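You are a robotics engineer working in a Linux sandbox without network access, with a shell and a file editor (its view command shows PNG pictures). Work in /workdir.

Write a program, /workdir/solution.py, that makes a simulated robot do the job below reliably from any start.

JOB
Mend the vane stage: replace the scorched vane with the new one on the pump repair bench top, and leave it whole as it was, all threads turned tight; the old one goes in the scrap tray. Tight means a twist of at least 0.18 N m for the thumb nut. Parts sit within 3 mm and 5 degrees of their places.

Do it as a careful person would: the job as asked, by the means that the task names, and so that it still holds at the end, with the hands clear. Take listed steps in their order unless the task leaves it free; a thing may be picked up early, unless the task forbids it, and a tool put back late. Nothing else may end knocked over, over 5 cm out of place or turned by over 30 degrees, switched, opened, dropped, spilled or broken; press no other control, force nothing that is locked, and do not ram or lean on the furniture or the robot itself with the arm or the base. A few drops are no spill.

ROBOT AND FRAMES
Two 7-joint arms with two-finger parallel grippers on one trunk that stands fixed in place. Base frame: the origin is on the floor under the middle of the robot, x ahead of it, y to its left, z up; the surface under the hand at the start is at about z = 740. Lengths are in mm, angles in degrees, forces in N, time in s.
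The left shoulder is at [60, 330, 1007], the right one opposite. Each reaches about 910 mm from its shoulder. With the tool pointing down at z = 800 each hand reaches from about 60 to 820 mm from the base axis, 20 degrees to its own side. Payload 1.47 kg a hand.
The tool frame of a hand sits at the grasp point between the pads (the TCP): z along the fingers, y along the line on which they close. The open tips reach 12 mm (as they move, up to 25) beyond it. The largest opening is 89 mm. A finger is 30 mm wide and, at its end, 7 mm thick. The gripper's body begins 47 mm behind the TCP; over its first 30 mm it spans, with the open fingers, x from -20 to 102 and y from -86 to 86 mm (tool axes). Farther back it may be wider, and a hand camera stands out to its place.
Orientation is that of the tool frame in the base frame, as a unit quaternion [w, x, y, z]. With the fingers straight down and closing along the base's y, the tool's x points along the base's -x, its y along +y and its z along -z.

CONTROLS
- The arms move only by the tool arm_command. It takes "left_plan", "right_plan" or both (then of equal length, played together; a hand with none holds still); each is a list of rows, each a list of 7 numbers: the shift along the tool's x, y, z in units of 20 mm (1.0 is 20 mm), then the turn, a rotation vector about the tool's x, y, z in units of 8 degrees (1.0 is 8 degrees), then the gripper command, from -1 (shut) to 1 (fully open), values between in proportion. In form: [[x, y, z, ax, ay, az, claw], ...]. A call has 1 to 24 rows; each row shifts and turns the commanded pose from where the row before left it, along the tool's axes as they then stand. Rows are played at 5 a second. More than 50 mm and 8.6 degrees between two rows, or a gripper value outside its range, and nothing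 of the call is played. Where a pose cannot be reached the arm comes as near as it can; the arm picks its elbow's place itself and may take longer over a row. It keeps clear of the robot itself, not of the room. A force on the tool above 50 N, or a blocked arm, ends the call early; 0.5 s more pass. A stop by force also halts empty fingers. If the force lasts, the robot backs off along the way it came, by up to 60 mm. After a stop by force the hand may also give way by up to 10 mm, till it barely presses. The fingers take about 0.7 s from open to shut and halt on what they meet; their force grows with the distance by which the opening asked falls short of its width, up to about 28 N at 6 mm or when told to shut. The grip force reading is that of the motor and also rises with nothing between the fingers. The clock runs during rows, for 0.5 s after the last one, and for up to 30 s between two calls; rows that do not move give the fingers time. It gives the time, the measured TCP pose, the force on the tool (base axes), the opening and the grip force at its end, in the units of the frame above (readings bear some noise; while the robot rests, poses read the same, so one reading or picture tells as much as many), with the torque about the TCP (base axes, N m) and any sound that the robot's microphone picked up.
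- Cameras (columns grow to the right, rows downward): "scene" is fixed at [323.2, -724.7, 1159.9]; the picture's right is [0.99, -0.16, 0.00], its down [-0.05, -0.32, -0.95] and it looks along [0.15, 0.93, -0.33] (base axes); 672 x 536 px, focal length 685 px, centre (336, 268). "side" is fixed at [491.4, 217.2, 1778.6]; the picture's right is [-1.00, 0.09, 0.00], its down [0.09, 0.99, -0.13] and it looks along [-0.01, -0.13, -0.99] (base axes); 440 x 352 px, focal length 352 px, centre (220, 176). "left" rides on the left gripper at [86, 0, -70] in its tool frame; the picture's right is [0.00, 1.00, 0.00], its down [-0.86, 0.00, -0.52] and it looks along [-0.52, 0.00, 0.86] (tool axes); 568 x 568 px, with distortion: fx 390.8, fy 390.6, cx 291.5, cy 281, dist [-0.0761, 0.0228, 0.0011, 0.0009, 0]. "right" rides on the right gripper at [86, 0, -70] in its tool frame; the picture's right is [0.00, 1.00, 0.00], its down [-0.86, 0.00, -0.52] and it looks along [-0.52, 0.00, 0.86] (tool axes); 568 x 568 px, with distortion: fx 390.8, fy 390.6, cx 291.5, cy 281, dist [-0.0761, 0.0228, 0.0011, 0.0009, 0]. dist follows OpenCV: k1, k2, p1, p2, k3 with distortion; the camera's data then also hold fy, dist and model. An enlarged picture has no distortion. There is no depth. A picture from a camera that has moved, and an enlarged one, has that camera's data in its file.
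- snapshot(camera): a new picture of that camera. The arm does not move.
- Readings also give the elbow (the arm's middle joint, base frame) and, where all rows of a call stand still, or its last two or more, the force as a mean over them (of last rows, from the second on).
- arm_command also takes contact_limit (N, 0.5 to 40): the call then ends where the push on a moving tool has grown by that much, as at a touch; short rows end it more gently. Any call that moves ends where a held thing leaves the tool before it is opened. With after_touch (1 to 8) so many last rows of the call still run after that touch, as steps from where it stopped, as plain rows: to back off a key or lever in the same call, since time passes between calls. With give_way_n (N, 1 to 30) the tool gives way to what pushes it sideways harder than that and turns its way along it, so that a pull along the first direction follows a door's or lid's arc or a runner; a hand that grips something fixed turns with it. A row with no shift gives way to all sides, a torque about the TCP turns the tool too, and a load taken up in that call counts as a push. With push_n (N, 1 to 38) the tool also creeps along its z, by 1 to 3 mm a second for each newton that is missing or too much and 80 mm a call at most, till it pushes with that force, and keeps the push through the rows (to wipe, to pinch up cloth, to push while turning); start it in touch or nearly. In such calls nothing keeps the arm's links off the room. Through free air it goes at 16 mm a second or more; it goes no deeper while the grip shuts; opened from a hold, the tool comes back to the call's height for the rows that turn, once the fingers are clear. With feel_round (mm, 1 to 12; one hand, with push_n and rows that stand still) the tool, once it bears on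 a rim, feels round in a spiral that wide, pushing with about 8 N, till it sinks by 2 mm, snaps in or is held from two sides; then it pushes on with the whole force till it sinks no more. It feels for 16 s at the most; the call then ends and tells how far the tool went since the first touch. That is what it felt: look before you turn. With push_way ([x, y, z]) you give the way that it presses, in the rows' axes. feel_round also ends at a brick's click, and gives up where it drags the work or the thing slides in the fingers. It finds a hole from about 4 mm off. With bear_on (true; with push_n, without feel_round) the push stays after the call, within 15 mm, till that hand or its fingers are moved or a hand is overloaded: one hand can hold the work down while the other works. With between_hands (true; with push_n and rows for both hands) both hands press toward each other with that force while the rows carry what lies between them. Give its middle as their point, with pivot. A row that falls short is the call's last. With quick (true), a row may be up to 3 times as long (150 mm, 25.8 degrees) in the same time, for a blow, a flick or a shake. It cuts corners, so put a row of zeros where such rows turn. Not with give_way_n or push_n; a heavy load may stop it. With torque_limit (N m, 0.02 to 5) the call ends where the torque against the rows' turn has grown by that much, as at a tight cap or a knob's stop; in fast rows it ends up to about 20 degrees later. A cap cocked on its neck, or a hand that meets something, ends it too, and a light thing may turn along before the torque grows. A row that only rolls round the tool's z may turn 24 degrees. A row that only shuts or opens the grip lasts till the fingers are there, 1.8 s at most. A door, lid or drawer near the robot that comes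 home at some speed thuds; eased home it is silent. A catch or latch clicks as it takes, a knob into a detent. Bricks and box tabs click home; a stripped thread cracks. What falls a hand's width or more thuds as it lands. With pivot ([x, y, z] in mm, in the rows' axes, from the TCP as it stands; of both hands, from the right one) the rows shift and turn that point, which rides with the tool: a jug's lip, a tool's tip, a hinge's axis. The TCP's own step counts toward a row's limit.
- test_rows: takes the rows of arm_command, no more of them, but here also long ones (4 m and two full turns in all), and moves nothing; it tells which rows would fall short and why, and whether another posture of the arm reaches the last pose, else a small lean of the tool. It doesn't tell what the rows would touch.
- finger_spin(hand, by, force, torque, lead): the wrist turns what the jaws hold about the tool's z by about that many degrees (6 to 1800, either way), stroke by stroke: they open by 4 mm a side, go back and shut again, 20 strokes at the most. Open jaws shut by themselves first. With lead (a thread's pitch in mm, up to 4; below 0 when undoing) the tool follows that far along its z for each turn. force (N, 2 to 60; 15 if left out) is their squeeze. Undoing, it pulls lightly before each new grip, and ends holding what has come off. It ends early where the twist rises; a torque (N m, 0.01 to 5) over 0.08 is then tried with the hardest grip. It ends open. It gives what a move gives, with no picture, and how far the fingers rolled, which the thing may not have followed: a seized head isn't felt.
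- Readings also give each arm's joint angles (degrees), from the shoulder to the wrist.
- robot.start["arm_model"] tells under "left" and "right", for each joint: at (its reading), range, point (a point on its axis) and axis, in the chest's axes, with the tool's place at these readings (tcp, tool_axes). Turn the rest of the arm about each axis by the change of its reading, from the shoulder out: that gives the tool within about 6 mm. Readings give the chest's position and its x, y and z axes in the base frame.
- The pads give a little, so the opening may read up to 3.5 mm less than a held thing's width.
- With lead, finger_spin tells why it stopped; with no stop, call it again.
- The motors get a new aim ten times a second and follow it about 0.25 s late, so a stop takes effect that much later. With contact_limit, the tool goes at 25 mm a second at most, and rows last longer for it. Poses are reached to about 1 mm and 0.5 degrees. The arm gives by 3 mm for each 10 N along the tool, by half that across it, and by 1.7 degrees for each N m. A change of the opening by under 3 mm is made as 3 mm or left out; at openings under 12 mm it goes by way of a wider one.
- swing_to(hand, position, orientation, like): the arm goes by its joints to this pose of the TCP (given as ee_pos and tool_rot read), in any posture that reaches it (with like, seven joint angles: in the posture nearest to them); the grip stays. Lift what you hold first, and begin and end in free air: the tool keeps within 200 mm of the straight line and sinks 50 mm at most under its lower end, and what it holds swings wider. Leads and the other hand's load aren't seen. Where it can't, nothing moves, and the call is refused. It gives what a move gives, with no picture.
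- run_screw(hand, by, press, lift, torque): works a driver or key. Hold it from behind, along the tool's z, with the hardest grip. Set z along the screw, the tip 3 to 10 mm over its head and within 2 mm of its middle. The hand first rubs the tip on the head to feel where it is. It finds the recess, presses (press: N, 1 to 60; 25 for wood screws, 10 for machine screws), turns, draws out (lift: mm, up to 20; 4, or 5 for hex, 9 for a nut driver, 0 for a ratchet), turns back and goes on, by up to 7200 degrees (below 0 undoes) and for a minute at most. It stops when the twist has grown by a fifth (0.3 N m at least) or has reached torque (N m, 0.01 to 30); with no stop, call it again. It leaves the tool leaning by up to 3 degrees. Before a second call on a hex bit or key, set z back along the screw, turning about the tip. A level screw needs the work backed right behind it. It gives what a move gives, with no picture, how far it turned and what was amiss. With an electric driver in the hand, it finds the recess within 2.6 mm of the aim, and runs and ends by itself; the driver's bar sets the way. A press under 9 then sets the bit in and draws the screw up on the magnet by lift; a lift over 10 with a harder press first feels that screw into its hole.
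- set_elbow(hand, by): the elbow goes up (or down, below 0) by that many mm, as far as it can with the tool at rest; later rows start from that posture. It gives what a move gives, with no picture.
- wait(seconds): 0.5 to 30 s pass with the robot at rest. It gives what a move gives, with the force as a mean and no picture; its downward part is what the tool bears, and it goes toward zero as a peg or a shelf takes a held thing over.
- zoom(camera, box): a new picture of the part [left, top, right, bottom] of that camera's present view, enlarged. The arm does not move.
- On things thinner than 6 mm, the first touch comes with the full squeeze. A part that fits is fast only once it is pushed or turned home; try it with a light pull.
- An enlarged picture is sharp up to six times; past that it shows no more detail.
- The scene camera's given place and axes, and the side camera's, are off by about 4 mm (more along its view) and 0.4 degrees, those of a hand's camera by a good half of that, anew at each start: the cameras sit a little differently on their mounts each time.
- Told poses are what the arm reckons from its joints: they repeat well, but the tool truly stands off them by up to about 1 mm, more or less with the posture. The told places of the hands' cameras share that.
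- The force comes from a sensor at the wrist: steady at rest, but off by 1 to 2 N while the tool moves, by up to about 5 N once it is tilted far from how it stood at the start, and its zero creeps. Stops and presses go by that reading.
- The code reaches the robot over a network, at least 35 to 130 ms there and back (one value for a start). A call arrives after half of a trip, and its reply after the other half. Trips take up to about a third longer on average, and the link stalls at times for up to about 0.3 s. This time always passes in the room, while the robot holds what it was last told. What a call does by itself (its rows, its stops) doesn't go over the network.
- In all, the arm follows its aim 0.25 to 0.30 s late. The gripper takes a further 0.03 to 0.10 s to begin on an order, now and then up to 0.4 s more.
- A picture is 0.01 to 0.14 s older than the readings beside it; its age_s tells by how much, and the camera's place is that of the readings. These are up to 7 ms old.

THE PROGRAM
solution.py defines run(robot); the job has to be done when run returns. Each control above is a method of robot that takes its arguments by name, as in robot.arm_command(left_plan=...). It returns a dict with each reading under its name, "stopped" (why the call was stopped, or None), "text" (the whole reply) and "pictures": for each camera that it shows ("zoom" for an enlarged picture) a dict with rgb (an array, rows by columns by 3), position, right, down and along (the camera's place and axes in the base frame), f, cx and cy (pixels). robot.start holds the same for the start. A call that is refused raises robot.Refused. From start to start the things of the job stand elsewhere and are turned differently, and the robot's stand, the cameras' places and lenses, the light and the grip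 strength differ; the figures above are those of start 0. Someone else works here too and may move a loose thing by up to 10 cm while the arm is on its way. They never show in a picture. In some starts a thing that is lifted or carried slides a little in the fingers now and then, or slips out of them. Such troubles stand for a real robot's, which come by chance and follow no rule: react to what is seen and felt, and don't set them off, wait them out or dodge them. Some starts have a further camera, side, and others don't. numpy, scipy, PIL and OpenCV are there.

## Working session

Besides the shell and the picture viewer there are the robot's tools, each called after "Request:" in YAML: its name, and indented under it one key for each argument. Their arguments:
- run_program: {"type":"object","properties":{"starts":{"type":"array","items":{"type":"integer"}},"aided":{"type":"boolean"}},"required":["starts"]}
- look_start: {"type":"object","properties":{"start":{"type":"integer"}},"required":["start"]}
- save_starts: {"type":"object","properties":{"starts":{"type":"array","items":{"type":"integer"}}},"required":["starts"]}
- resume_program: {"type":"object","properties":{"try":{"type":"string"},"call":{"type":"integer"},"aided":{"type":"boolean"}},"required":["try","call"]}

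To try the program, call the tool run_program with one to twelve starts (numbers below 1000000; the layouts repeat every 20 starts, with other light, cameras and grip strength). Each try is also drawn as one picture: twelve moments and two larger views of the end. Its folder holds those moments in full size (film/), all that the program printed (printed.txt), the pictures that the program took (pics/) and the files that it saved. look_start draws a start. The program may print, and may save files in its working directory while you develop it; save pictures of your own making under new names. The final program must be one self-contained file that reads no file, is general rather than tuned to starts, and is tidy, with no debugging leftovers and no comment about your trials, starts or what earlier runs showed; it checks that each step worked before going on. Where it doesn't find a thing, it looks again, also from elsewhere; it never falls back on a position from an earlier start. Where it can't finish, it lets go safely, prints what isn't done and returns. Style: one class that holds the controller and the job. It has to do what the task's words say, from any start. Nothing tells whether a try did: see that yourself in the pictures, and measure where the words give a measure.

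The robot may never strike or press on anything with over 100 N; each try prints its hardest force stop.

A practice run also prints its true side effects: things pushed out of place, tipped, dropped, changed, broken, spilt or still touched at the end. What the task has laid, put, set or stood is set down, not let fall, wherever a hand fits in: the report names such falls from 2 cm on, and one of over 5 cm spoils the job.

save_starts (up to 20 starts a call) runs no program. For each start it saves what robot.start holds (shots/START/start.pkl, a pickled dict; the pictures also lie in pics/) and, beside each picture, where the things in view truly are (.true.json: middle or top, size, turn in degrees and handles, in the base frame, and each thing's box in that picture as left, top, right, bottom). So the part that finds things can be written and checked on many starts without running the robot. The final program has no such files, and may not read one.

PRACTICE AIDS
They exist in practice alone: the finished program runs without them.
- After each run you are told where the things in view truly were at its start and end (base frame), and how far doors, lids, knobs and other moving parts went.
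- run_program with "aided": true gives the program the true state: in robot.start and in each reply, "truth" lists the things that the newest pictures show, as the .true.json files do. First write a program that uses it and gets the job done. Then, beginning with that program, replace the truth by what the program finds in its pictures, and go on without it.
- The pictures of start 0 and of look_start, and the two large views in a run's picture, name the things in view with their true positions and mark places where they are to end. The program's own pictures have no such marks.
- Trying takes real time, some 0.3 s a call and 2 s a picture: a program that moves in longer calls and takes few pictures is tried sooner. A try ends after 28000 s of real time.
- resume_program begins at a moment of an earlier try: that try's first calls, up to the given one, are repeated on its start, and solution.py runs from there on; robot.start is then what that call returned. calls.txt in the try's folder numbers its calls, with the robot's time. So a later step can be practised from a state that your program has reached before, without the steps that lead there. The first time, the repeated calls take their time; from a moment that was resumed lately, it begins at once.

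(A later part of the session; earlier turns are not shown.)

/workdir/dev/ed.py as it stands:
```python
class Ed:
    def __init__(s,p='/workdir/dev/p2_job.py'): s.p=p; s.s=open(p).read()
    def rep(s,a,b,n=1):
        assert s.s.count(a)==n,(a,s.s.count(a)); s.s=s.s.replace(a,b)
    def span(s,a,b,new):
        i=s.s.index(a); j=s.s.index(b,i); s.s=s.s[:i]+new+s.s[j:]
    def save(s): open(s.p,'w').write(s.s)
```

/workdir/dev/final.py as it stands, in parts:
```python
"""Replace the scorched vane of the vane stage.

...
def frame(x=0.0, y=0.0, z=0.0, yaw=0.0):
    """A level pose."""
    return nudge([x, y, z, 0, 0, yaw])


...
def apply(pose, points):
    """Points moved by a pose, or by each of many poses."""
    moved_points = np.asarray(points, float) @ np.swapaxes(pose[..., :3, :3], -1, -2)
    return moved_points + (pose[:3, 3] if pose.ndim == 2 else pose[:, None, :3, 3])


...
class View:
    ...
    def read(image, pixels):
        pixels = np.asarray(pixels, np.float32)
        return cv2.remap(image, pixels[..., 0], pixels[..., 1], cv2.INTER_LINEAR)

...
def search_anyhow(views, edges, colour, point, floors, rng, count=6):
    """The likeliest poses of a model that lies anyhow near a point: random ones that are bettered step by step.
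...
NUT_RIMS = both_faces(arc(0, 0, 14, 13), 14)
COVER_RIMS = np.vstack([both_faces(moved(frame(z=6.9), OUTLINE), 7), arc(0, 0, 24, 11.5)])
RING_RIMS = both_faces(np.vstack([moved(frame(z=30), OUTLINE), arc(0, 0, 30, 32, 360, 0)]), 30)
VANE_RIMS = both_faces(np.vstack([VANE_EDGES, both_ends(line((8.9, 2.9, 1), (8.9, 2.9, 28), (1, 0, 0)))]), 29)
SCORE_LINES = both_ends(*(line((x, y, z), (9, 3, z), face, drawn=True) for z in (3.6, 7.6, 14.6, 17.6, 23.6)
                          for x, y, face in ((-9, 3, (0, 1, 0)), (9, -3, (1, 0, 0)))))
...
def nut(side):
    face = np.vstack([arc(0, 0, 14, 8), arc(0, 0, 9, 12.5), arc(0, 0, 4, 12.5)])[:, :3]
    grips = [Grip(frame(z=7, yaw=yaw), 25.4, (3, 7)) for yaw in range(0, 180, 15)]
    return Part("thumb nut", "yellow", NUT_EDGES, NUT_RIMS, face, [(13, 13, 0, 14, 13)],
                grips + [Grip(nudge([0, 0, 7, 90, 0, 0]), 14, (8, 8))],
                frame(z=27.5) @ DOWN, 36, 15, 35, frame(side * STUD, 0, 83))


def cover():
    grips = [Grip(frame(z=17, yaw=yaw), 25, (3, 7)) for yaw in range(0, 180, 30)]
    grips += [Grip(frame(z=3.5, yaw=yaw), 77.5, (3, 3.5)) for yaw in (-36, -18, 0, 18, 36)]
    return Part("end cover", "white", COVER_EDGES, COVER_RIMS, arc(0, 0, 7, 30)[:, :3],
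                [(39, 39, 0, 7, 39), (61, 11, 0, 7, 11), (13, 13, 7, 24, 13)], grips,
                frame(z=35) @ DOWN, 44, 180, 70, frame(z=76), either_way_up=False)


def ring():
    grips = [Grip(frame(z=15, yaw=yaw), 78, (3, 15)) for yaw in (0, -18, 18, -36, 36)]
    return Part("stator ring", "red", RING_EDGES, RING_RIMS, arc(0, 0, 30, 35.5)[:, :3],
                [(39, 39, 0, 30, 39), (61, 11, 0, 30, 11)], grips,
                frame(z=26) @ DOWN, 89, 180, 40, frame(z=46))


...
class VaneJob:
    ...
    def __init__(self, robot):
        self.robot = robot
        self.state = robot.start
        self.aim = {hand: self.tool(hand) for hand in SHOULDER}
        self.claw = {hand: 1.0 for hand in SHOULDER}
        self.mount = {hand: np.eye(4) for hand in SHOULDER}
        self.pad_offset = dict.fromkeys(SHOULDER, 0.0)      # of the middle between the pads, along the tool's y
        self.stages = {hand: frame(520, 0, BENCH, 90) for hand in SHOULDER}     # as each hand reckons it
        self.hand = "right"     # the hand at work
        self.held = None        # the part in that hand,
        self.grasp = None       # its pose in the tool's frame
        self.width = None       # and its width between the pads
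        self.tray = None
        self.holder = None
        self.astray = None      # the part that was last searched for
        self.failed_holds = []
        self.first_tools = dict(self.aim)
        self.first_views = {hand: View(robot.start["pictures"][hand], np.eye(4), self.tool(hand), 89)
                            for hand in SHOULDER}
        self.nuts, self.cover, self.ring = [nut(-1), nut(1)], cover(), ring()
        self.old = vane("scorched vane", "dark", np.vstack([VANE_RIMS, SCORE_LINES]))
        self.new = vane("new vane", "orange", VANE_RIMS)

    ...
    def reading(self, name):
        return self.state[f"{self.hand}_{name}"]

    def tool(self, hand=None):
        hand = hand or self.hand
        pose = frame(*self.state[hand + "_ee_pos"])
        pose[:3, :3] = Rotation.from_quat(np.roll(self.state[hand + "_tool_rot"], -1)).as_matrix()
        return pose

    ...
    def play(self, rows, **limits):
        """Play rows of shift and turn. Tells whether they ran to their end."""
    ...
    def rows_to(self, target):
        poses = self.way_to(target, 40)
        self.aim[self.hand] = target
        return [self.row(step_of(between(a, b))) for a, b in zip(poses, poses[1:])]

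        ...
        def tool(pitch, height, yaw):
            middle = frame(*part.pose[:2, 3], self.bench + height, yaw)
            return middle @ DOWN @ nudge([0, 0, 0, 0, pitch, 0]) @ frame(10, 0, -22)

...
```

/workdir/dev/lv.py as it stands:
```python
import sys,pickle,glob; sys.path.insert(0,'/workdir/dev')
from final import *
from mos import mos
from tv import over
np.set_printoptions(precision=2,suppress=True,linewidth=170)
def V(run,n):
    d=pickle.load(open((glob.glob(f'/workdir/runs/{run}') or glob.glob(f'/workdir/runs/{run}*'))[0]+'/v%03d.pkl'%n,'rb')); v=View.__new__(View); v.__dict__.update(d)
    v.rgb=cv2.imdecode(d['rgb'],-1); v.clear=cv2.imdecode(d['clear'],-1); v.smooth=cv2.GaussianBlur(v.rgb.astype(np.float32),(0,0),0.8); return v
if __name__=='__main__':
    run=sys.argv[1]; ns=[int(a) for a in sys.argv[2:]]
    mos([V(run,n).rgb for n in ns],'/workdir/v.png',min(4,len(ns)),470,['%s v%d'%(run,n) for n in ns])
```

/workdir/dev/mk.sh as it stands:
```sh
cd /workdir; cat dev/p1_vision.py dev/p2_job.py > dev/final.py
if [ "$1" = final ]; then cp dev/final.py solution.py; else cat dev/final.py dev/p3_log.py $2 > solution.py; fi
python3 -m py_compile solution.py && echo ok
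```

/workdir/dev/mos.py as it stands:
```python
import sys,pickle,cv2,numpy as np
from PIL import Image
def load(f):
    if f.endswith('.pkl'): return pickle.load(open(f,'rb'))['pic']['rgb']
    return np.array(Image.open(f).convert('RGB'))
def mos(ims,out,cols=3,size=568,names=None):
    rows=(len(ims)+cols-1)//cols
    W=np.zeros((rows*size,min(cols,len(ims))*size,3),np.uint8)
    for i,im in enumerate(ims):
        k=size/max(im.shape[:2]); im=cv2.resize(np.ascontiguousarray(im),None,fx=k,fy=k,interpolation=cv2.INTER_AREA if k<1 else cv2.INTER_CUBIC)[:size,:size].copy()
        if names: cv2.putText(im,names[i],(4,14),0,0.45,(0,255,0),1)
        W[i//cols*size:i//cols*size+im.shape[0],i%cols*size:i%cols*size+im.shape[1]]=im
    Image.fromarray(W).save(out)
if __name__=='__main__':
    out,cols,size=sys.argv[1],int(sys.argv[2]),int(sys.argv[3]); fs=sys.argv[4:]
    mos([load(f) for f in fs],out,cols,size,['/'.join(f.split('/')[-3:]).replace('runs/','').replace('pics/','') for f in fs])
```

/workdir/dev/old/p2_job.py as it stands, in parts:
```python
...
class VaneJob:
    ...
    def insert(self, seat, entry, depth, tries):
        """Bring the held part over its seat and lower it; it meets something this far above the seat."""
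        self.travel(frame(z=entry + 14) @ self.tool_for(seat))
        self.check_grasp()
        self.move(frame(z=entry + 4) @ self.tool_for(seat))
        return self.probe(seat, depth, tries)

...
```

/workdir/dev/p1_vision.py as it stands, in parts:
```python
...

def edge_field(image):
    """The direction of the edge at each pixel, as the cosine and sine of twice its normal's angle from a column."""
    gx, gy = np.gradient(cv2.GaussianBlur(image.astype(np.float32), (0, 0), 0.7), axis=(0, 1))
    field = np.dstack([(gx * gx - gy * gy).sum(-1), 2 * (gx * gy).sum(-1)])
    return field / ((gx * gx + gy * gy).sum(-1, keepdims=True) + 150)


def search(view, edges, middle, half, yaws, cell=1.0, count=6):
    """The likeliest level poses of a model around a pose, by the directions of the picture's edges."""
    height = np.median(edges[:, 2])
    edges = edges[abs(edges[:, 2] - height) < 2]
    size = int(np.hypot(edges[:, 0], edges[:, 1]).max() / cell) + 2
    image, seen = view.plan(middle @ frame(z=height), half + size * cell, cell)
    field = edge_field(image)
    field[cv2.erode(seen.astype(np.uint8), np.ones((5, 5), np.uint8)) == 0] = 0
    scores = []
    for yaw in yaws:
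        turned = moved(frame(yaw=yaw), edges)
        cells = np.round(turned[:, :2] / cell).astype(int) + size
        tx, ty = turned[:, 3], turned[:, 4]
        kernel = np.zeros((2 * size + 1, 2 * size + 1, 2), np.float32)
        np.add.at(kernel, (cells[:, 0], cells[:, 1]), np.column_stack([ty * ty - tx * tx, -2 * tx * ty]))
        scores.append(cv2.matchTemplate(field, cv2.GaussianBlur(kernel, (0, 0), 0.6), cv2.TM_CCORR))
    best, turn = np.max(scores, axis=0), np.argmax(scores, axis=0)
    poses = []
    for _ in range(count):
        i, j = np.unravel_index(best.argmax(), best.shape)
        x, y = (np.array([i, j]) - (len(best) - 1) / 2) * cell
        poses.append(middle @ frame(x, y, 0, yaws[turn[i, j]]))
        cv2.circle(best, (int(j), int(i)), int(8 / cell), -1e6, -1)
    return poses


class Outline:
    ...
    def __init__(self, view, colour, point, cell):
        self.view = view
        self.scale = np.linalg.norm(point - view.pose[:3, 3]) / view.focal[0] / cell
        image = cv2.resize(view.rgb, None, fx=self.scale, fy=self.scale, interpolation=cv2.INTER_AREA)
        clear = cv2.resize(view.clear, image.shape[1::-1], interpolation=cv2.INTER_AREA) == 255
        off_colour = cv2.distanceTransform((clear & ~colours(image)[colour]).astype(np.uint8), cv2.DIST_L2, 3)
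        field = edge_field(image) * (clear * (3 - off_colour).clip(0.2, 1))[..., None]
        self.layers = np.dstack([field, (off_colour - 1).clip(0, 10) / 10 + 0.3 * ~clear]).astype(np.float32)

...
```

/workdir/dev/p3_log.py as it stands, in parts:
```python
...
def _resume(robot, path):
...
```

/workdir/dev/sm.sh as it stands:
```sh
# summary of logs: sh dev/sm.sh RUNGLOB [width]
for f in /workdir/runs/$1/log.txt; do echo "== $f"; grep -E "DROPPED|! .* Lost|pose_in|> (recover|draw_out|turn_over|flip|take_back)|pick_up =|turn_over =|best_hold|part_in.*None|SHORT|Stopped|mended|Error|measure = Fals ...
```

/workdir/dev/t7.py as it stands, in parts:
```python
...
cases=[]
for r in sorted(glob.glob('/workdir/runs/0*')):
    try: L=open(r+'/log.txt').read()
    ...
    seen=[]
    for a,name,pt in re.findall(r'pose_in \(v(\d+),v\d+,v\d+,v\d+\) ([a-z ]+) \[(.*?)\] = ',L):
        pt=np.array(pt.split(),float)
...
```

View /workdir/v.png

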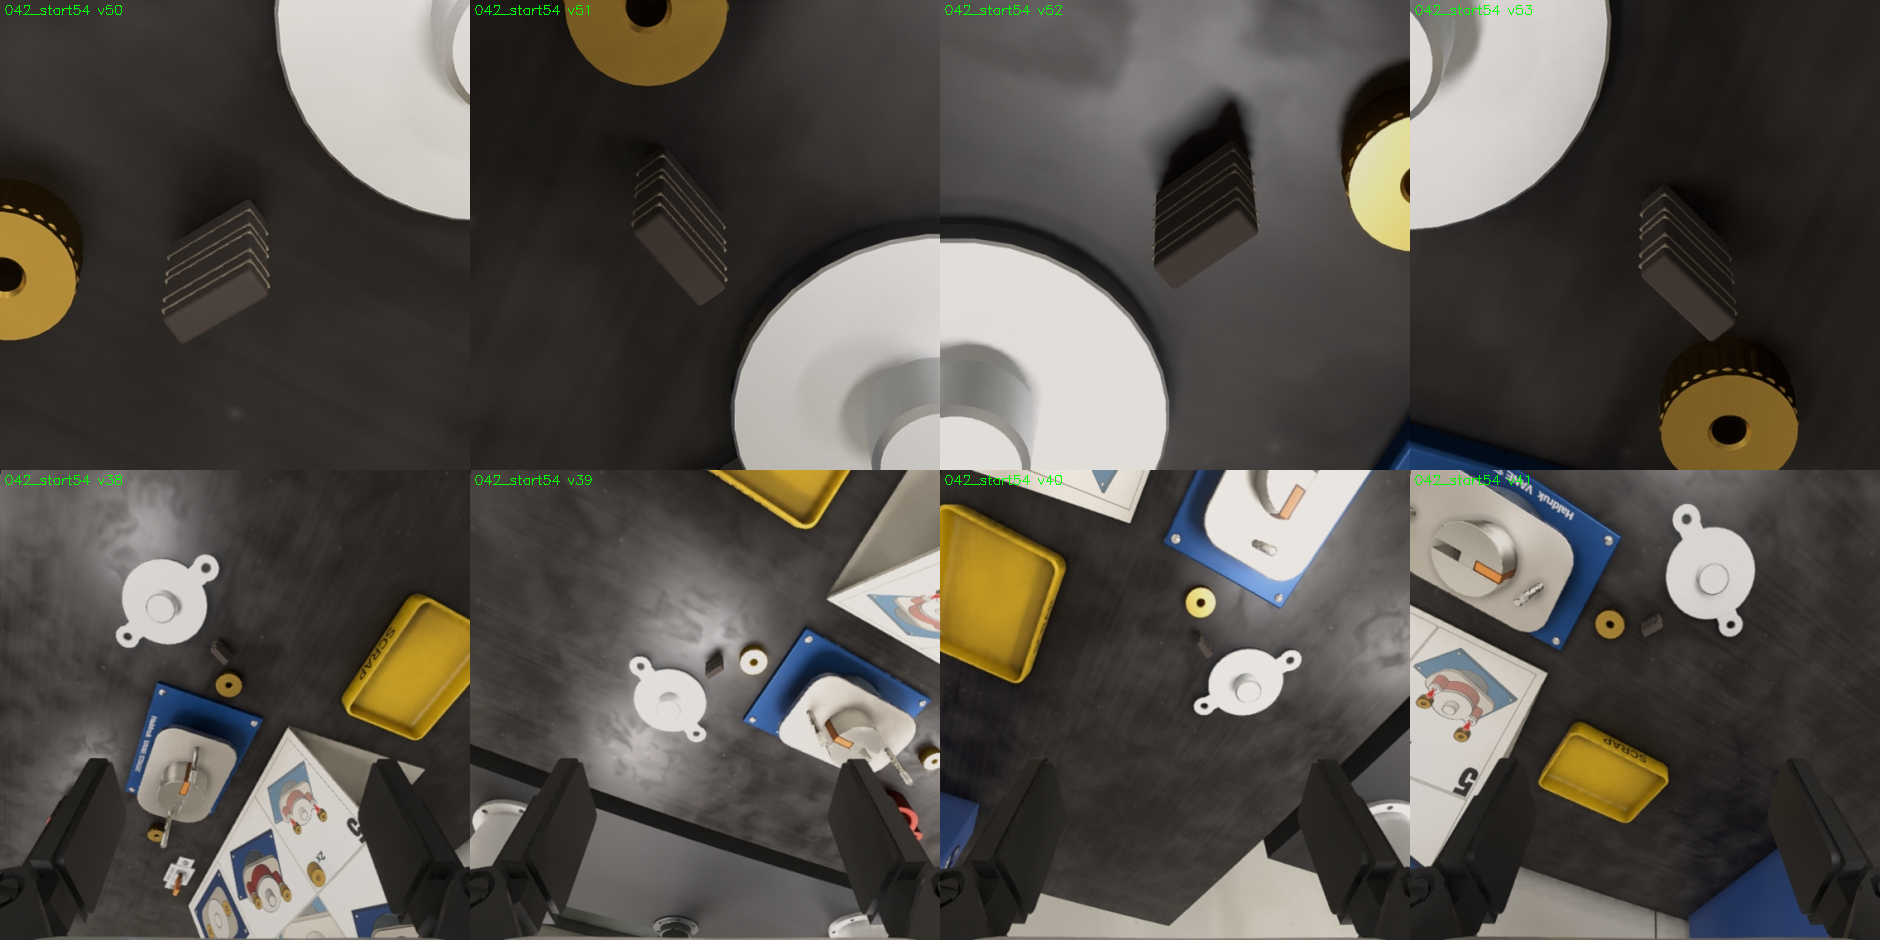

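```bash
cd /workdir; cat > dev/t8.py <<'E'
import sys; sys.path.insert(0,'/workdir/dev')
from lv import *
import final, glob,re,time
cases=[]
for r in sorted(glob.glob('/workdir/runs/0*')):
    try: L=open(r+'/log.txt').read()
    except Exception: continue
    if r.split('/')[-1][:3] in ('030','031','023'): continue
    seen=[]
    for a,name,pt in re.findall(r'pose_in \(v(\d+),v\d+,v\d+,v\d+\) ([a-z ]+) \[(.*?)\] = ',L):
        pt=np.array(pt.split(),float)
        if sys.argv[1] in name and sum(n==name and np.linalg.norm(pt-q)<12 for n,q in seen)<2: cases.append((r.split('/')[-1],int(a),name,pt))
        seen.append((name,pt))
M={'scorched vane':(np.vstack([VANE_RIMS,SCORE_LINES]),'drab',14.5),'new vane':(VANE_RIMS,'orange',14.5),'thumb nut':(NUT_RIMS,'yellow',7),'end cover':(COVER_RIMS,'white',12),'stator ring':(RING_RIMS,'red',15)}
ef=final.edge_field
def job(c):
    r,a,name,pt=c; m,col,h=M[name]
    vs=[V(r,n) for n in range(a,a+4)]
    tr=[t['centre'] for v in vs for t in (v.truth or []) if t['name']==name.replace('new ','') and np.linalg.norm(pt-t['centre'])<20]
    if not tr: return None
    out=[]
    for gain in (1,2,3.5):
        final.edge_field=lambda im: ef(im.astype(np.float32)*gain)
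        ok=0; rng=np.random.default_rng(1)
        for k in range(3):
            gs=search_anyhow(vs,m,col,pt,{740.,786. if pt[2]>770 else 740.},rng)
            ok+=any(np.linalg.norm(apply(g,(0,0,h))-tr[0])<2.5 for g in gs)
        out.append(ok)
    return (r,a,out)
from multiprocessing import Pool
R=[o for o in Pool(2).map(job,cases) if o]
print(len(R),np.sum([o[2] for o in R],axis=0)); print([o for o in R if min(o[2])<3])
E
time OMP_NUM_THREADS=1 python3 dev/t8.py scorched
```

```text
16 [47 48 48]
[('042_start54', 50, [2, 3, 3])]
real	1m0.946s
user	1m42.144s
sys	0m12.321s
```

```bash
cd /workdir; sed -i 's/            ok+=any(np.linalg.norm(apply(g,(0,0,h))-tr\[0\])<2.5 for g in gs)/            ok+=any(np.linalg.norm(apply(g,(0,0,h))-tr[0])<4 and fit(vs,m,g,(2,2,2,5,5,5),reaches=(2,1.2,.7))[2]>.65 for g in gs)/; s/default_rng(1)/default_rng(0)/' dev/t8.py; OMP_NUM_THREADS=1 python3 dev/t8.py scorched
```

```text
16 [45 48 48]
[('042_start54', 50, [0, 3, 3])]
```

```bash
cd /workdir; sed -i 's/for gain in (1,2,3.5)/for gain in (1,2)/; s/for k in range(3)/for k in range(2)/; s/min(o\[2\])<3/min(o[2])<2/; s/>.65 for g/>.58 for g/' dev/t8.py; for p in nut cover ring new; do OMP_NUM_THREADS=1 python3 dev/t8.py $p; done
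```

```text
15 [30 30]
[]
11 [22 22]
[]
17 [34 34]
[]
6 [12 12]
[]
```

```bash
cd /workdir; python3 - <<'E'
import sys; sys.path.insert(0,'dev')
from ed import Ed
e=Ed('dev/p1_vision.py')
e.rep('''def edge_field(image):
    """The direction of the edge at each pixel, as the cosine and sine of twice its normal's angle from a column."""''','''def edge_field(image, faint):
    """The direction of the edge at each pixel, as the cosine and sine of twice its normal's angle from a column.

    An edge with a faint slope counts half.
    """''')
e.rep("keepdims=True) + 150)","keepdims=True) + faint ** 2)")
e.rep("field = edge_field(image)\n","field = edge_field(image, 12)\n")
e.rep("field = edge_field(image) *","field = edge_field(image, 6) *")
e.save()
E
sh dev/mk.sh dev /tmp/x.py
```

```text
ok
```

Request:
run_program:
  starts: [36,40,42,46,48,50,52,53,57,58,59]
  aided: true

```text
start 36: the program ran to its end; ended at 1358 s after 1011 calls; force stops 0; side effects: none; picture: runs/043_start36/film.png
truly, at the start (base frame, mm): vane middle [656.0, -250.0, 758.0], turned -90.0 degrees; stator ring middle [596.0, 0.0, 801.0], turned -90.0 degrees; end cover middle [596.0, 0.0, 828.0], turned -90.0 degrees; thumb nut middle [596.0, 50.0, 830.0], turned -90.0 degrees; thumb nut middle [596.0, -50.0, 830.0], turned -90.0 degrees; scrap top [628.0, 274.0, 744.0], turned -103.0 degrees
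truly, at the end (base frame, mm): 
 154.9   ! DROPPED thumb nut d109 at rel [ -29.89 -150.18   37.8 ]
 335.6   ! DROPPED end cover d100 at rel [-100.07   -0.2    83.13]
 711.0   ! DROPPED stator ring d178 at rel [  0.26  -0.41 109.4 ]
1351.2 ! screw_on Unfinished a thumb nut is not tight
end t 1357.8 real 907 short 0 unwind 5 lost 3 seek 5

start 40: the program ran to its end; ended at 793 s after 484 calls; force stops 0; side effects: none; picture: runs/043_start40/film.png
truly, at the start (base frame, mm): vane middle [506.0, -200.0, 758.0], turned -90.0 degrees; stator ring middle [446.0, 50.0, 801.0], turned -90.0 degrees; end cover middle [446.0, 50.0, 828.0], turned -90.0 degrees; thumb nut middle [446.0, 100.0, 830.0], turned -90.0 degrees; thumb nut middle [446.0, 0.0, 830.0], turned -90.0 degrees; scrap top [547.0, 359.0, 744.0], turned -123.0 degrees; vane stage leaflet middle [719.0, 28.0, 873.0], turned -77.0 degrees; scrap tray middle [547.0, 359.0, 752.0], turned -123.0 degrees
truly, at the end (base frame, mm): stator ring middle [446.0, 50.0, 801.0], turned -90.0 degrees; end cover middle [447.0, 50.0, 828.0], turned -90.0 degrees; thumb nut middle [446.0, 100.0, 830.0], turned 108.0 degrees; thumb nut middle [446.0, 0.0, 830.0], turned 80.0 degrees; scorched vane middle [548.0, 357.0, 753.0], turned 145.0 degrees; scrap top [547.0, 359.0, 744.0], turned -123.0 degrees; scrap tray middle [547.0, 359.0, 752.0], turned -123.0 degrees; ring binder middle [736.0, 590.0, 899.0], turned -90.0 degrees
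 395.5   ! DROPPED scorched vane d207 at rel [ -0.16 198.11  40.61]
end t 793.3 real 579 short 0 unwind 1 lost 2 seek 2

start 42: the program ran to its end; ended at 913 s after 594 calls; force stops 0; side effects: none; picture: runs/043_start42/film.png
truly, at the start (base frame, mm): vane middle [506.0, -200.0, 758.0], turned -90.0 degrees; stator ring middle [446.0, 50.0, 801.0], turned -90.0 degrees; end cover middle [446.0, 50.0, 828.0], turned -90.0 degrees; thumb nut middle [446.0, 100.0, 830.0], turned -90.0 degrees; thumb nut middle [446.0, 0.0, 830.0], turned -90.0 degrees; scrap top [391.0, 334.0, 744.0], turned -64.0 degrees; scrap tray middle [391.0, 334.0, 752.0], turned -64.0 degrees; vane stage leaflet middle [666.0, 126.0, 873.0], turned -92.0 degrees
truly, at the end (base frame, mm): vane middle [446.0, 29.0, 800.0], turned -90.0 degrees; vane middle [446.0, 71.0, 800.0], turned -90.0 degrees; stator ring middle [446.0, 51.0, 801.0], turned -90.0 degrees; end cover middle [447.0, 50.0, 828.0], turned -90.0 degrees; thumb nut middle [446.0, 100.0, 830.0], turned 95.0 degrees; thumb nut middle [446.0, 0.0, 830.0], turned 76.0 degrees; scorched vane middle [390.0, 337.0, 758.0], turned -90.0 degrees; scrap top [391.0, 334.0, 744.0], turned -64.0 degrees; scrap tray middle [391.0, 334.0, 752.0], turned -64.0 degrees; ring binder middle [736.0, 590.0, 899.0], turned -90.0 degrees
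 242.9   ! DROPPED thumb nut d90 at rel [ 16.25 150.35  38.4 ]
 475.6   ! DROPPED stator ring d183 at rel [ -0.34   1.14 102.28]
 537.7     ! DROPPED stator ring d102 at rel [-95.8  130.22  41.62]
end t 912.9 real 662 short 0 unwind 1 lost 4 seek 4

start 46: the program ran to its end; ended at 789 s after 489 calls; force stops 0; side effects: none; picture: runs/043_start46/film.png
truly, at the start (base frame, mm): vane middle [556.0, -300.0, 758.0], turned -90.0 degrees; stator ring middle [496.0, -50.0, 801.0], turned -90.0 degrees; end cover middle [496.0, -50.0, 828.0], turned -90.0 degrees; thumb nut middle [496.0, 0.0, 830.0], turned -90.0 degrees; thumb nut middle [496.0, -100.0, 830.0], turned -90.0 degrees; scrap top [620.0, 261.0, 744.0], turned -68.0 degrees; scrap tray middle [620.0, 261.0, 752.0], turned -68.0 degrees
truly, at the end (base frame, mm): vane middle [496.0, -71.0, 800.0], turned -90.0 degrees; vane middle [496.0, -29.0, 800.0], turned -90.0 degrees; stator ring middle [497.0, -50.0, 801.0], turned -90.0 degrees; end cover middle [496.0, -50.0, 828.0], turned -90.0 degrees; thumb nut middle [496.0, 0.0, 830.0], turned 100.0 degrees; thumb nut middle [496.0, -100.0, 830.0], turned 90.0 degrees; scorched vane middle [619.0, 261.0, 758.0], turned -119.0 degrees; scrap top [620.0, 261.0, 744.0], turned -68.0 degrees; scrap tray middle [620.0, 261.0, 752.0], turned -68.0 degrees
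 157.8   ! DROPPED thumb nut d104 at rel [ -30.24 -149.57   37.8 ]
 317.8   ! DROPPED end cover d139 at rel [-150.33   -0.38   36.28]
 380.7   ! DROPPED stator ring d191 at rel [-119.81  150.96   37.45]
end t 788.7 real 549 short 0 unwind 1 lost 3 seek 3

start 48: the program ran to its end; ended at 956 s after 588 calls; force stops 0; side effects: none; picture: runs/043_start48/film.png
truly, at the start (base frame, mm): vane middle [556.0, -300.0, 758.0], turned -90.0 degrees; stator ring middle [496.0, -50.0, 801.0], turned -90.0 degrees; end cover middle [496.0, -50.0, 828.0], turned -90.0 degrees; thumb nut middle [496.0, 0.0, 830.0], turned -90.0 degrees; thumb nut middle [496.0, -100.0, 830.0], turned -90.0 degrees; scrap top [522.0, 239.0, 744.0], turned -97.0 degrees; vane stage leaflet middle [743.0, -74.0, 873.0], turned -93.0 degrees; scrap tray middle [522.0, 239.0, 752.0], turned -97.0 degrees
truly, at the end (base frame, mm): vane middle [496.0, -71.0, 800.0], turned 90.0 degrees; vane middle [496.0, -29.0, 800.0], turned -90.0 degrees; stator ring middle [496.0, -50.0, 801.0], turned -90.0 degrees; end cover middle [496.0, -50.0, 828.0], turned -90.0 degrees; thumb nut middle [496.0, 0.0, 830.0], turned 90.0 degrees; thumb nut middle [496.0, -100.0, 830.0], turned 82.0 degrees; scorched vane middle [517.0, 241.0, 758.0], turned -88.0 degrees; scrap top [522.0, 239.0, 744.0], turned -97.0 degrees; scrap tray middle [522.0, 239.0, 752.0], turned -97.0 degrees
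 317.6   ! DROPPED stator ring d124 at rel [-75.83 107.29  51.95]
 473.9   ! DROPPED new vane d65 at rel [  39.75 -188.91   38.28]
end t 955.6 real 656 short 0 unwind 3 lost 2 seek 3

start 50: the program ran to its end; ended at 849 s after 531 calls; force stops 0; side effects: none; picture: runs/043_start50/film.png
truly, at the start (base frame, mm): vane middle [556.0, -250.0, 758.0], turned -90.0 degrees; stator ring middle [496.0, 0.0, 801.0], turned -90.0 degrees; end cover middle [496.0, 0.0, 828.0], turned -90.0 degrees; thumb nut middle [496.0, 50.0, 830.0], turned -90.0 degrees; thumb nut middle [496.0, -50.0, 830.0], turned -90.0 degrees; scrap top [575.0, 281.0, 744.0], turned -81.0 degrees; scrap tray middle [575.0, 281.0, 752.0], turned -81.0 degrees; vane stage leaflet middle [751.0, -82.0, 873.0], turned -75.0 degrees
truly, at the end (base frame, mm): vane middle [495.0, -21.0, 800.0], turned -90.0 degrees; vane middle [496.0, 21.0, 800.0], turned -90.0 degrees; stator ring middle [497.0, 0.0, 801.0], turned -90.0 degrees; end cover middle [496.0, 0.0, 828.0], turned 90.0 degrees; thumb nut middle [496.0, 50.0, 830.0], turned 95.0 degrees; thumb nut middle [496.0, -50.0, 830.0], turned -64.0 degrees; scorched vane middle [597.0, 299.0, 747.0], turned 105.0 degrees; scrap top [575.0, 281.0, 744.0], turned -81.0 degrees; scrap tray middle [575.0, 281.0, 752.0], turned -81.0 degrees
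 306.7   ! DROPPED end cover d87 at rel [-100.12   -0.47   82.75]
 456.5   ! DROPPED scorched vane d70 at rel [ 78.76 281.55  41.09]
 525.5   ! DROPPED stator ring d175 at rel [-19.95  16.6  101.9 ]
end t 848.7 real 595 short 0 unwind 2 lost 3 seek 2

start 52: the program ran to its end; ended at 1022 s after 649 calls; force stops 0; side effects: none; picture: runs/043_start52/film.png
truly, at the start (base frame, mm): vane middle [506.0, -200.0, 758.0], turned -90.0 degrees; stator ring middle [446.0, 50.0, 801.0], turned -90.0 degrees; end cover middle [446.0, 50.0, 828.0], turned -90.0 degrees; thumb nut middle [446.0, 100.0, 830.0], turned -90.0 degrees; thumb nut middle [446.0, 0.0, 830.0], turned -90.0 degrees; scrap top [471.0, 275.0, 744.0], turned -81.0 degrees; scrap tray middle [471.0, 275.0, 752.0], turned -81.0 degrees
truly, at the end (base frame, mm): vane middle [446.0, 29.0, 800.0], turned 91.0 degrees; vane middle [446.0, 71.0, 800.0], turned -90.0 degrees; stator ring middle [446.0, 50.0, 801.0], turned -90.0 degrees; end cover middle [446.0, 51.0, 828.0], turned -90.0 degrees; thumb nut middle [446.0, 100.0, 830.0], turned 98.0 degrees; thumb nut middle [446.0, 0.0, 830.0], turned 76.0 degrees; scorched vane middle [471.0, 273.0, 758.0], turned -90.0 degrees; scrap top [471.0, 275.0, 744.0], turned -81.0 degrees; scrap tray middle [471.0, 275.0, 752.0], turned -81.0 degrees
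 427.9   ! DROPPED new vane d242 at rel [ -0.33 -21.33 101.72]
 622.1   ! DROPPED stator ring d139 at rel [-21.74   0.22 101.96]
 726.0   ! DROPPED end cover d43 at rel [ -78.38 -123.26   52.86]
end t 1021.8 real 690 short 0 unwind 1 lost 3 seek 4

start 53: the program ran to its end; ended at 989 s after 660 calls; force stops 0; side effects: none; picture: runs/043_start53/film.png
truly, at the start (base frame, mm): vane middle [506.0, -250.0, 758.0], turned -90.0 degrees; stator ring middle [446.0, 0.0, 801.0], turned -90.0 degrees; end cover middle [446.0, 0.0, 828.0], turned -90.0 degrees; thumb nut middle [446.0, 50.0, 830.0], turned -90.0 degrees; thumb nut middle [446.0, -50.0, 830.0], turned -90.0 degrees; scrap top [484.0, 239.0, 744.0], turned -79.0 degrees; scrap tray middle [484.0, 239.0, 752.0], turned -79.0 degrees; vane stage leaflet middle [704.0, -47.0, 873.0], turned -79.0 degrees
truly, at the end (base frame, mm): vane middle [446.0, -21.0, 800.0], turned -89.0 degrees; vane middle [446.0, 21.0, 800.0], turned -90.0 degrees; stator ring middle [446.0, 0.0, 801.0], turned -90.0 degrees; end cover middle [445.0, 0.0, 828.0], turned -90.0 degrees; thumb nut middle [446.0, 50.0, 830.0], turned 88.0 degrees; thumb nut middle [446.0, -50.0, 830.0], turned 90.0 degrees; scorched vane middle [479.0, 236.0, 758.0], turned -105.0 degrees; scrap top [484.0, 239.0, 744.0], turned -79.0 degrees; scrap tray middle [484.0, 239.0, 752.0], turned -79.0 degrees; ring binder middle [736.0, 540.0, 899.0], turned -90.0 degrees
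 248.5   ! DROPPED thumb nut d117 at rel [-59.22 150.14  37.9 ]
 441.5   ! DROPPED stator ring d119 at rel [-59.24 110.11  77.29]
 517.0   ! DROPPED scorched vane d21 at rel [  3.15   7.38 101.27]
end t 988.8 real 701 short 0 unwind 2 lost 4 seek 4

start 57: the program ran to its end; ended at 920 s after 603 calls; force stops 0; side effects: none; picture: runs/043_start57/film.png
truly, at the start (base frame, mm): vane middle [506.0, -150.0, 758.0], turned -90.0 degrees; stator ring middle [446.0, 100.0, 801.0], turned -90.0 degrees; end cover middle [446.0, 100.0, 828.0], turned -90.0 degrees; thumb nut middle [446.0, 150.0, 830.0], turned -90.0 degrees; thumb nut middle [446.0, 50.0, 830.0], turned -90.0 degrees; scrap top [609.0, 316.0, 744.0], turned -88.0 degrees; scrap tray middle [609.0, 316.0, 752.0], turned -88.0 degrees; vane stage leaflet middle [718.0, -5.0, 873.0], turned -95.0 degrees
truly, at the end (base frame, mm): stator ring middle [446.0, 100.0, 801.0], turned -90.0 degrees; end cover middle [447.0, 100.0, 828.0], turned -90.0 degrees; thumb nut middle [446.0, 150.0, 830.0], turned -176.0 degrees; thumb nut middle [446.0, 50.0, 830.0], turned 114.0 degrees; scorched vane middle [606.0, 317.0, 758.0], turned 121.0 degrees; scrap top [610.0, 316.0, 744.0], turned -88.0 degrees; ring binder middle [736.0, 640.0, 899.0], turned -90.0 degrees
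 151.1   ! DROPPED thumb nut d112 at rel [ -29.33 -150.05   38.7 ]
 276.6   ! DROPPED thumb nut d34 at rel [-17.7   89.33 102.8 ]
 498.9   ! DROPPED stator ring d131 at rel [-135.43   -0.55   36.66]
end t 919.6 real 656 short 0 unwind 3 lost 4 seek 4

start 58: the program ran to its end; ended at 1227 s after 758 calls; force stops 2, the hardest at 50 N; side effects: none; picture: runs/043_start58/film.png
truly, at the start (base frame, mm): vane middle [506.0, -300.0, 758.0], turned -90.0 degrees; stator ring middle [446.0, -50.0, 801.0], turned -90.0 degrees; end cover middle [446.0, -50.0, 828.0], turned -90.0 degrees; thumb nut middle [446.0, 0.0, 830.0], turned -90.0 degrees; thumb nut middle [446.0, -100.0, 830.0], turned -90.0 degrees; scrap top [474.0, 169.0, 744.0], turned -99.0 degrees; scrap tray middle [474.0, 169.0, 752.0], turned -99.0 degrees; vane stage leaflet middle [692.0, -139.0, 873.0], turned -103.0 degrees
truly, at the end (base frame, mm): vane middle [461.0, -147.0, 753.0], turned -90.0 degrees; vane middle [446.0, -29.0, 800.0], turned -90.0 degrees; stator ring middle [311.0, -35.0, 755.0], turned -90.0 degrees; end cover middle [341.0, -200.0, 752.0], turned -88.0 degrees; thumb nut middle [356.0, 84.0, 747.0], turned 7.0 degrees; thumb nut middle [431.0, -200.0, 747.0], turned 104.0 degrees; scorched vane middle [471.0, 167.0, 758.0], turned -90.0 degrees; scrap top [474.0, 169.0, 744.0], turned -99.0 degrees; scrap tray middle [474.0, 169.0, 752.0], turned -99.0 degrees; ring binder middle [736.0, 490.0, 899.0], turned -90.0 degrees
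 240.6   ! DROPPED thumb nut d35 at rel [-35.2   84.03 102.4 ]
 316.8   ! DROPPED end cover d193 at rel [-104.82 -165.76   37.86]
 503.1   ! DROPPED new vane d232 at rel [  7.6  -49.84 101.82]
1218.5 ! put_in_vane Unfinished the new vane is not in its slot
end t 1227.4 real 778 short 0 unwind 9 lost 3 seek 12

start 59: the program ran to its end; ended at 1043 s after 641 calls; force stops 0; side effects: none; picture: runs/043_start59/film.png
truly, at the start (base frame, mm): vane middle [506.0, -200.0, 758.0], turned -90.0 degrees; stator ring middle [446.0, 50.0, 801.0], turned -90.0 degrees; end cover middle [446.0, 50.0, 828.0], turned -90.0 degrees; thumb nut middle [446.0, 100.0, 830.0], turned -90.0 degrees; thumb nut middle [446.0, 0.0, 830.0], turned -90.0 degrees; scrap top [610.0, 315.0, 744.0], turned -94.0 degrees; vane stage leaflet middle [718.0, -73.0, 873.0], turned -104.0 degrees
truly, at the end (base frame, mm): vane middle [446.0, 29.0, 800.0], turned -90.0 degrees; vane middle [446.0, 71.0, 800.0], turned -90.0 degrees; stator ring middle [446.0, 50.0, 801.0], turned -90.0 degrees; end cover middle [445.0, 50.0, 828.0], turned -90.0 degrees; thumb nut middle [446.0, 100.0, 830.0], turned 119.0 degrees; thumb nut middle [446.0, 0.0, 830.0], turned 80.0 degrees; scorched vane middle [613.0, 315.0, 747.0], turned -120.0 degrees; scrap top [611.0, 315.0, 744.0], turned -94.0 degrees; ring binder middle [736.0, 590.0, 899.0], turned -90.0 degrees
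 257.6   ! DROPPED thumb nut d105 at rel [ 15.03 150.29  38.3 ]
 402.2   ! DROPPED scorched vane d17 at rel [  1.46  10.84 102.33]
 545.4   ! DROPPED scorched vane d233 at rel [ 73.44 182.61 206.05]
end t 1043.1 real 703 short 0 unwind 1 lost 4 seek 5
```

```bash
cd /workdir; sh dev/sm.sh 043_start36 | tail -22; grep -n "> screw_on" -A28 runs/043_start36/log.txt | cut -c1-190 | head -60
```

```text
 904.3   > flip right thumb nut
 933.4  > take_back right thumb nut
 946.8   > flip right thumb nut
 977.4  > take_back right thumb nut
 990.7   > flip right thumb nut
1019.6  > take_back right thumb nut
1032.8   > flip right thumb nut
1061.1  > take_back right thumb nut
1074.2   > flip right thumb nut
1105.5  > take_back right thumb nut
1118.6   > flip right thumb nut
1150.8  > take_back right thumb nut
1164.0   > flip right thumb nut
1195.3  > take_back right thumb nut
1208.5   > flip right thumb nut
1237.8  > take_back right thumb nut
1251.0   > flip right thumb nut
1281.5  > take_back right thumb nut
1294.9   > flip right thumb nut
1326.2  > take_back right thumb nut
1339.6   > flip right thumb nut
Stopped: a thumb nut is not tight. Not done: tighten the first thumb nut, tighten the second thumb nut.
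184: 827.0 > screw_on right thumb nut
185- 830.0  part_in v94 thumb nut <583.1 -150.6 739.9 y45.0> 18 = <583.2 -150.4 739.9 y0.0> q1.00 s0.78
186- 835.3  feel_to <583.2 -150.4 767.4 y45.0> = -0.02  at <583.5 -150.5 767.4 y45.0> F [0.3, 0.0, 0.5] w 36.1
187- 837.1  close_on thumb nut <583.2 -150.4 739.9 y45.0> grip25 = True  at <583.4 -150.5 767.6 y45.0> F [-0.4, 0.0, 0.8] w 25.5
188- 838.3   feel_to <583.2 -150.4 781.4 y45.0> 14 = -0.49  at <583.1 -150.4 781.9 y45.0> F [0.0, 0.3, -0.1] w 25.5
189- 838.3  lift = True 
190- 838.3  > onto_studs right <597.1 -50.3 828.7 y53.6>
191- 841.5   TRUE thumb nut [  0.2  -0.3 -20.3] -136.0 180 [849.0, 863.0]
192- 841.5   fit (v95) <597.9 -50.4 848.8 y53.5 t0.0,-0.3> d [ 0.03 -0.23 -0.18 -0.08 -0.21  0.  ] q1.00
193- 844.4   feel_to <596.0 -49.5 853.2 y53.6 t-0.4,-0.2> 6 = -0.55  at <596.7 -49.5 852.6 y53.5 t-0.7,-0.5> F [0.1, 0.0, 0.3] w 25.5
194- 844.4  onto_studs = True 
195- 844.4  > take_back right thumb nut
196- 845.3    feel_to <596.0 -49.5 861.2 y53.6 t-0.4,-0.2> 6 = 0.09  at <596.2 -49.6 861.1 y53.5 t-0.6,-0.3> F [-0.4, -0.3, -0.5] w 25.5
197- 845.3   lift = True 
198- 845.3   > park right
199- 853.0    feel_to <596.0 -149.5 763.2 y53.6 t-0.4,-0.2> = 4.23  at <596.0 -149.3 767.4 y53.5 t-0.6,-0.3> F [0.1, 0.0, 0.7] w 25.5
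200- 853.0    > release right <597.0 -150.1 739.7 y53.5>
201- 857.9   part_in v96 thumb nut <597.0 -150.1 739.7 y53.5> 18 = <597.1 -150.6 739.8 y0.0> q1.00 s0.75
202- 857.9   > flip right thumb nut
203- 866.9    feel_to <586.8 -111.9 781.4 y-75.0 t12.8,-47.9> = 47.04  at <587.6 -111.9 828.4 y-75.0 t13.1,-47.6> F [-0.5, 1.3, 0.9] w 35.6
204- 872.3  nut_rise thumb nut = None q0.29 s-1.00
205- 875.4  part_in v98 thumb nut <597.1 -150.6 739.8 y-60.0> 18 = <596.9 -150.6 740.0 y0.0> q1.00 s0.78
206- 880.7  feel_to <596.9 -150.6 767.5 y-60.0> = -0.35  at <596.5 -150.6 767.1 y-60.3 t0.1,-0.6> F [-0.1, 0.5, 0.5] w 35.6
207- 882.5  close_on thumb nut <596.9 -150.6 740.0 y-60.0> grip25 = True  at <596.5 -150.8 767.3 y-60.3 t0.1,-0.6> F [-0.3, 0.4, 0.7] w 25.3
208- 883.7   feel_to <596.9 -150.6 781.5 y-60.0> 14 = -0.33  at <596.6 -151.3 781.8 y-60.3 t0.1,-0.6> F [-0.1, 0.2, 0.1] w 25.3
209- 883.7  lift = True 
210- 883.7  > onto_studs right <597.1 -50.3 828.7 y-50.9>
211- 887.0   TRUE thumb nut [ -0.4   1.1 -20.3] -126.0 179 [848.0, 862.0]
212- 887.0   fit (v99) <598.6 -49.2 847.9 y-51.3 t-0.1,0.7> d [ 0.05  1.62 -0.24 -0.06 -0.14 -0.  ] q1.00
```

```bash
cd /workdir; awk '$2>855 && $2<870' runs/043_start36/calls.txt; cat dev/e7.py; ls runs/043_start36/s0*
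```

```text
582 855.9 s arm_command
583 856.9 s arm_command
584 857.9 s wait
585 858.0 s zoom
586 859.2 s arm_command
587 864.6 s arm_command
588 865.8 s arm_command
589 866.9 s arm_command
590 867.7 s arm_command

def _run(robot):
    t = robot.start['time_s']
    if abs(t - 603.9) < 1:
        job = _resume(robot, '032_start0/s0406'); job.screw_on(job.nuts[0])
    elif abs(t - 523.4) < 1:
        job = _resume(robot, '032_start16/s0347'); job.screw_on(job.nuts[1])
    else:
        job = _resume(robot, '032_start4/s0213'); job.put_in_vane()
runs/043_start36/s0056_undo.pkl
runs/043_start36/s0140_undo.pkl
runs/043_start36/s0181_take_off.pkl
runs/043_start36/s0354_take_off.pkl
runs/043_start36/s0375_take_out_vane.pkl
runs/043_start36/s0410_put_in_vane.pkl
runs/043_start36/s0445_put_on.pkl
runs/043_start36/s0529_put_on.pkl
runs/043_start36/s0558_screw_on.pkl
```

```bash
cd /workdir; cat > /tmp/y.py <<'E'

def _run(robot):
    job = _resume(robot, '043_start36/s0558'); job.hand = 'right'; job.aim['right'] = job.tool(); job.claw['right'] = 2*36/89-1
    print(job.tool()[:3,3], job.reading('joint angles'))
    t = frame(z=-47) @ job.tool()
    for k in range(3):
        rows = job.rows_to(t)
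        if k == 0: print(robot.test_rows(right_plan=[list(map(float,r)) for r in rows])['text'])
        job.play(rows, contact_limit=5); print(job.state['stopped'], job.tool()[:3,3], job.reading('ft_force'), job.reading('joint angles'))
        job.aim['right'] = job.tool()
    print(open('log.txt').read())
E
sh dev/mk.sh dev /tmp/y.py
```

```text
ok
```

Request:
resume_program:
  try: "043_start36"
  call: 587
  aided: true

```text
start 36: the program ran to its end; ended at 866 s after 1 calls; force stops 0; side effects: none; picture: runs/044_start36/film.png
truly, at the start (base frame, mm): vane middle [656.0, -250.0, 758.0], turned -90.0 degrees; stator ring middle [596.0, 0.0, 801.0], turned -90.0 degrees; end cover middle [596.0, 0.0, 828.0], turned -90.0 degrees; thumb nut middle [596.0, 50.0, 830.0], turned -90.0 degrees; thumb nut middle [596.0, -50.0, 830.0], turned -90.0 degrees; scrap top [628.0, 274.0, 744.0], turned -103.0 degrees
truly, at the end (base frame, mm): vane middle [594.0, -22.0, 801.0], turned -108.0 degrees; stator ring middle [733.0, 9.0, 755.0], turned -85.0 degrees; end cover middle [424.0, -111.0, 752.0], turned 170.0 degrees; thumb nut middle [537.0, 151.0, 747.0], turned 128.0 degrees; thumb nut middle [582.0, -150.0, 747.0], turned -144.0 degrees; scorched vane middle [630.0, 272.0, 758.0], turned -91.0 degrees; scrap top [628.0, 274.0, 744.0], turned -103.0 degrees; vane stage leaflet middle [881.0, 15.0, 873.0], turned -97.0 degrees; scrap tray middle [628.0, 274.0, 752.0], turned -103.0 degrees
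KeyError: 'right_ft_force'
end t 865.5 real 0 short 0 unwind 0 lost 0 seek 0
```

```bash
cd /workdir; sed -i "s/robot.test_rows(/robot._r.test_rows(/" /tmp/y.py; sed -i "/print(open('log.txt').read())/d" /tmp/y.py; sh dev/mk.sh dev /tmp/y.py
```

```text
ok
```

Request:
resume_program:
  try: "043_start36"
  call: 587
  aided: true

```text
start 36: the program ran to its end; ended at 870 s after 4 calls; force stops 0; side effects: none; picture: runs/045_start36/film.png
truly, at the start (base frame, mm): vane middle [656.0, -250.0, 758.0], turned -90.0 degrees; stator ring middle [596.0, 0.0, 801.0], turned -90.0 degrees; end cover middle [596.0, 0.0, 828.0], turned -90.0 degrees; thumb nut middle [596.0, 50.0, 830.0], turned -90.0 degrees; thumb nut middle [596.0, -50.0, 830.0], turned -90.0 degrees; scrap top [628.0, 274.0, 744.0], turned -103.0 degrees
truly, at the end (base frame, mm): vane middle [594.0, -22.0, 801.0], turned -108.0 degrees; vane middle [597.0, 20.0, 800.0], turned -90.0 degrees; stator ring middle [733.0, 9.0, 755.0], turned -85.0 degrees; end cover middle [424.0, -111.0, 752.0], turned 170.0 degrees; thumb nut middle [537.0, 151.0, 747.0], turned 128.0 degrees; thumb nut middle [582.0, -150.0, 747.0], turned -144.0 degrees; scorched vane middle [630.0, 272.0, 758.0], turned -91.0 degrees; scrap top [628.0, 274.0, 744.0], turned -103.0 degrees; vane stage leaflet middle [881.0, 15.0, 873.0], turned -97.0 degrees; scrap tray middle [628.0, 274.0, 752.0], turned -103.0 degrees

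end t 870.3 real 2 short 0 unwind 0 lost 0 seek 0
```

```bash
cd /workdir; cat runs/045*/log.txt | cut -c1-300
```

```text
[ 584.9 -113.1  870.2] [87.6, 81.8, -79.6, 83.2, 19.5, 76.9, 93.5]
every row is in reach
stopped in row 2 (right hand): the force on the tool changed by as much as was asked; the commanded pose now lies on the row's line, as far along as the tool got [ 585.1 -112.5  825.5] [-0.6, 0.8, 0.8] [86.6, 84.5, -76.3, 82.5, 20.9, 74.9, 96.5]
None [ 585.1 -112.6  825.3] [0.8, 1.9, 4.4] [86.7, 84.4, -76.3, 82.8, 21.0, 74.7, 96.6]
stopped in row 1 (right hand): the force on the tool changed by as much as was asked; the commanded pose now lies on the row's line, as far along as the tool got [ 584.7 -112.6  825. ] [-0.4, 1.1, 0.7] [86.6, 84.3, -76.3, 82.8, 21.1, 74.8, 96.8]
```

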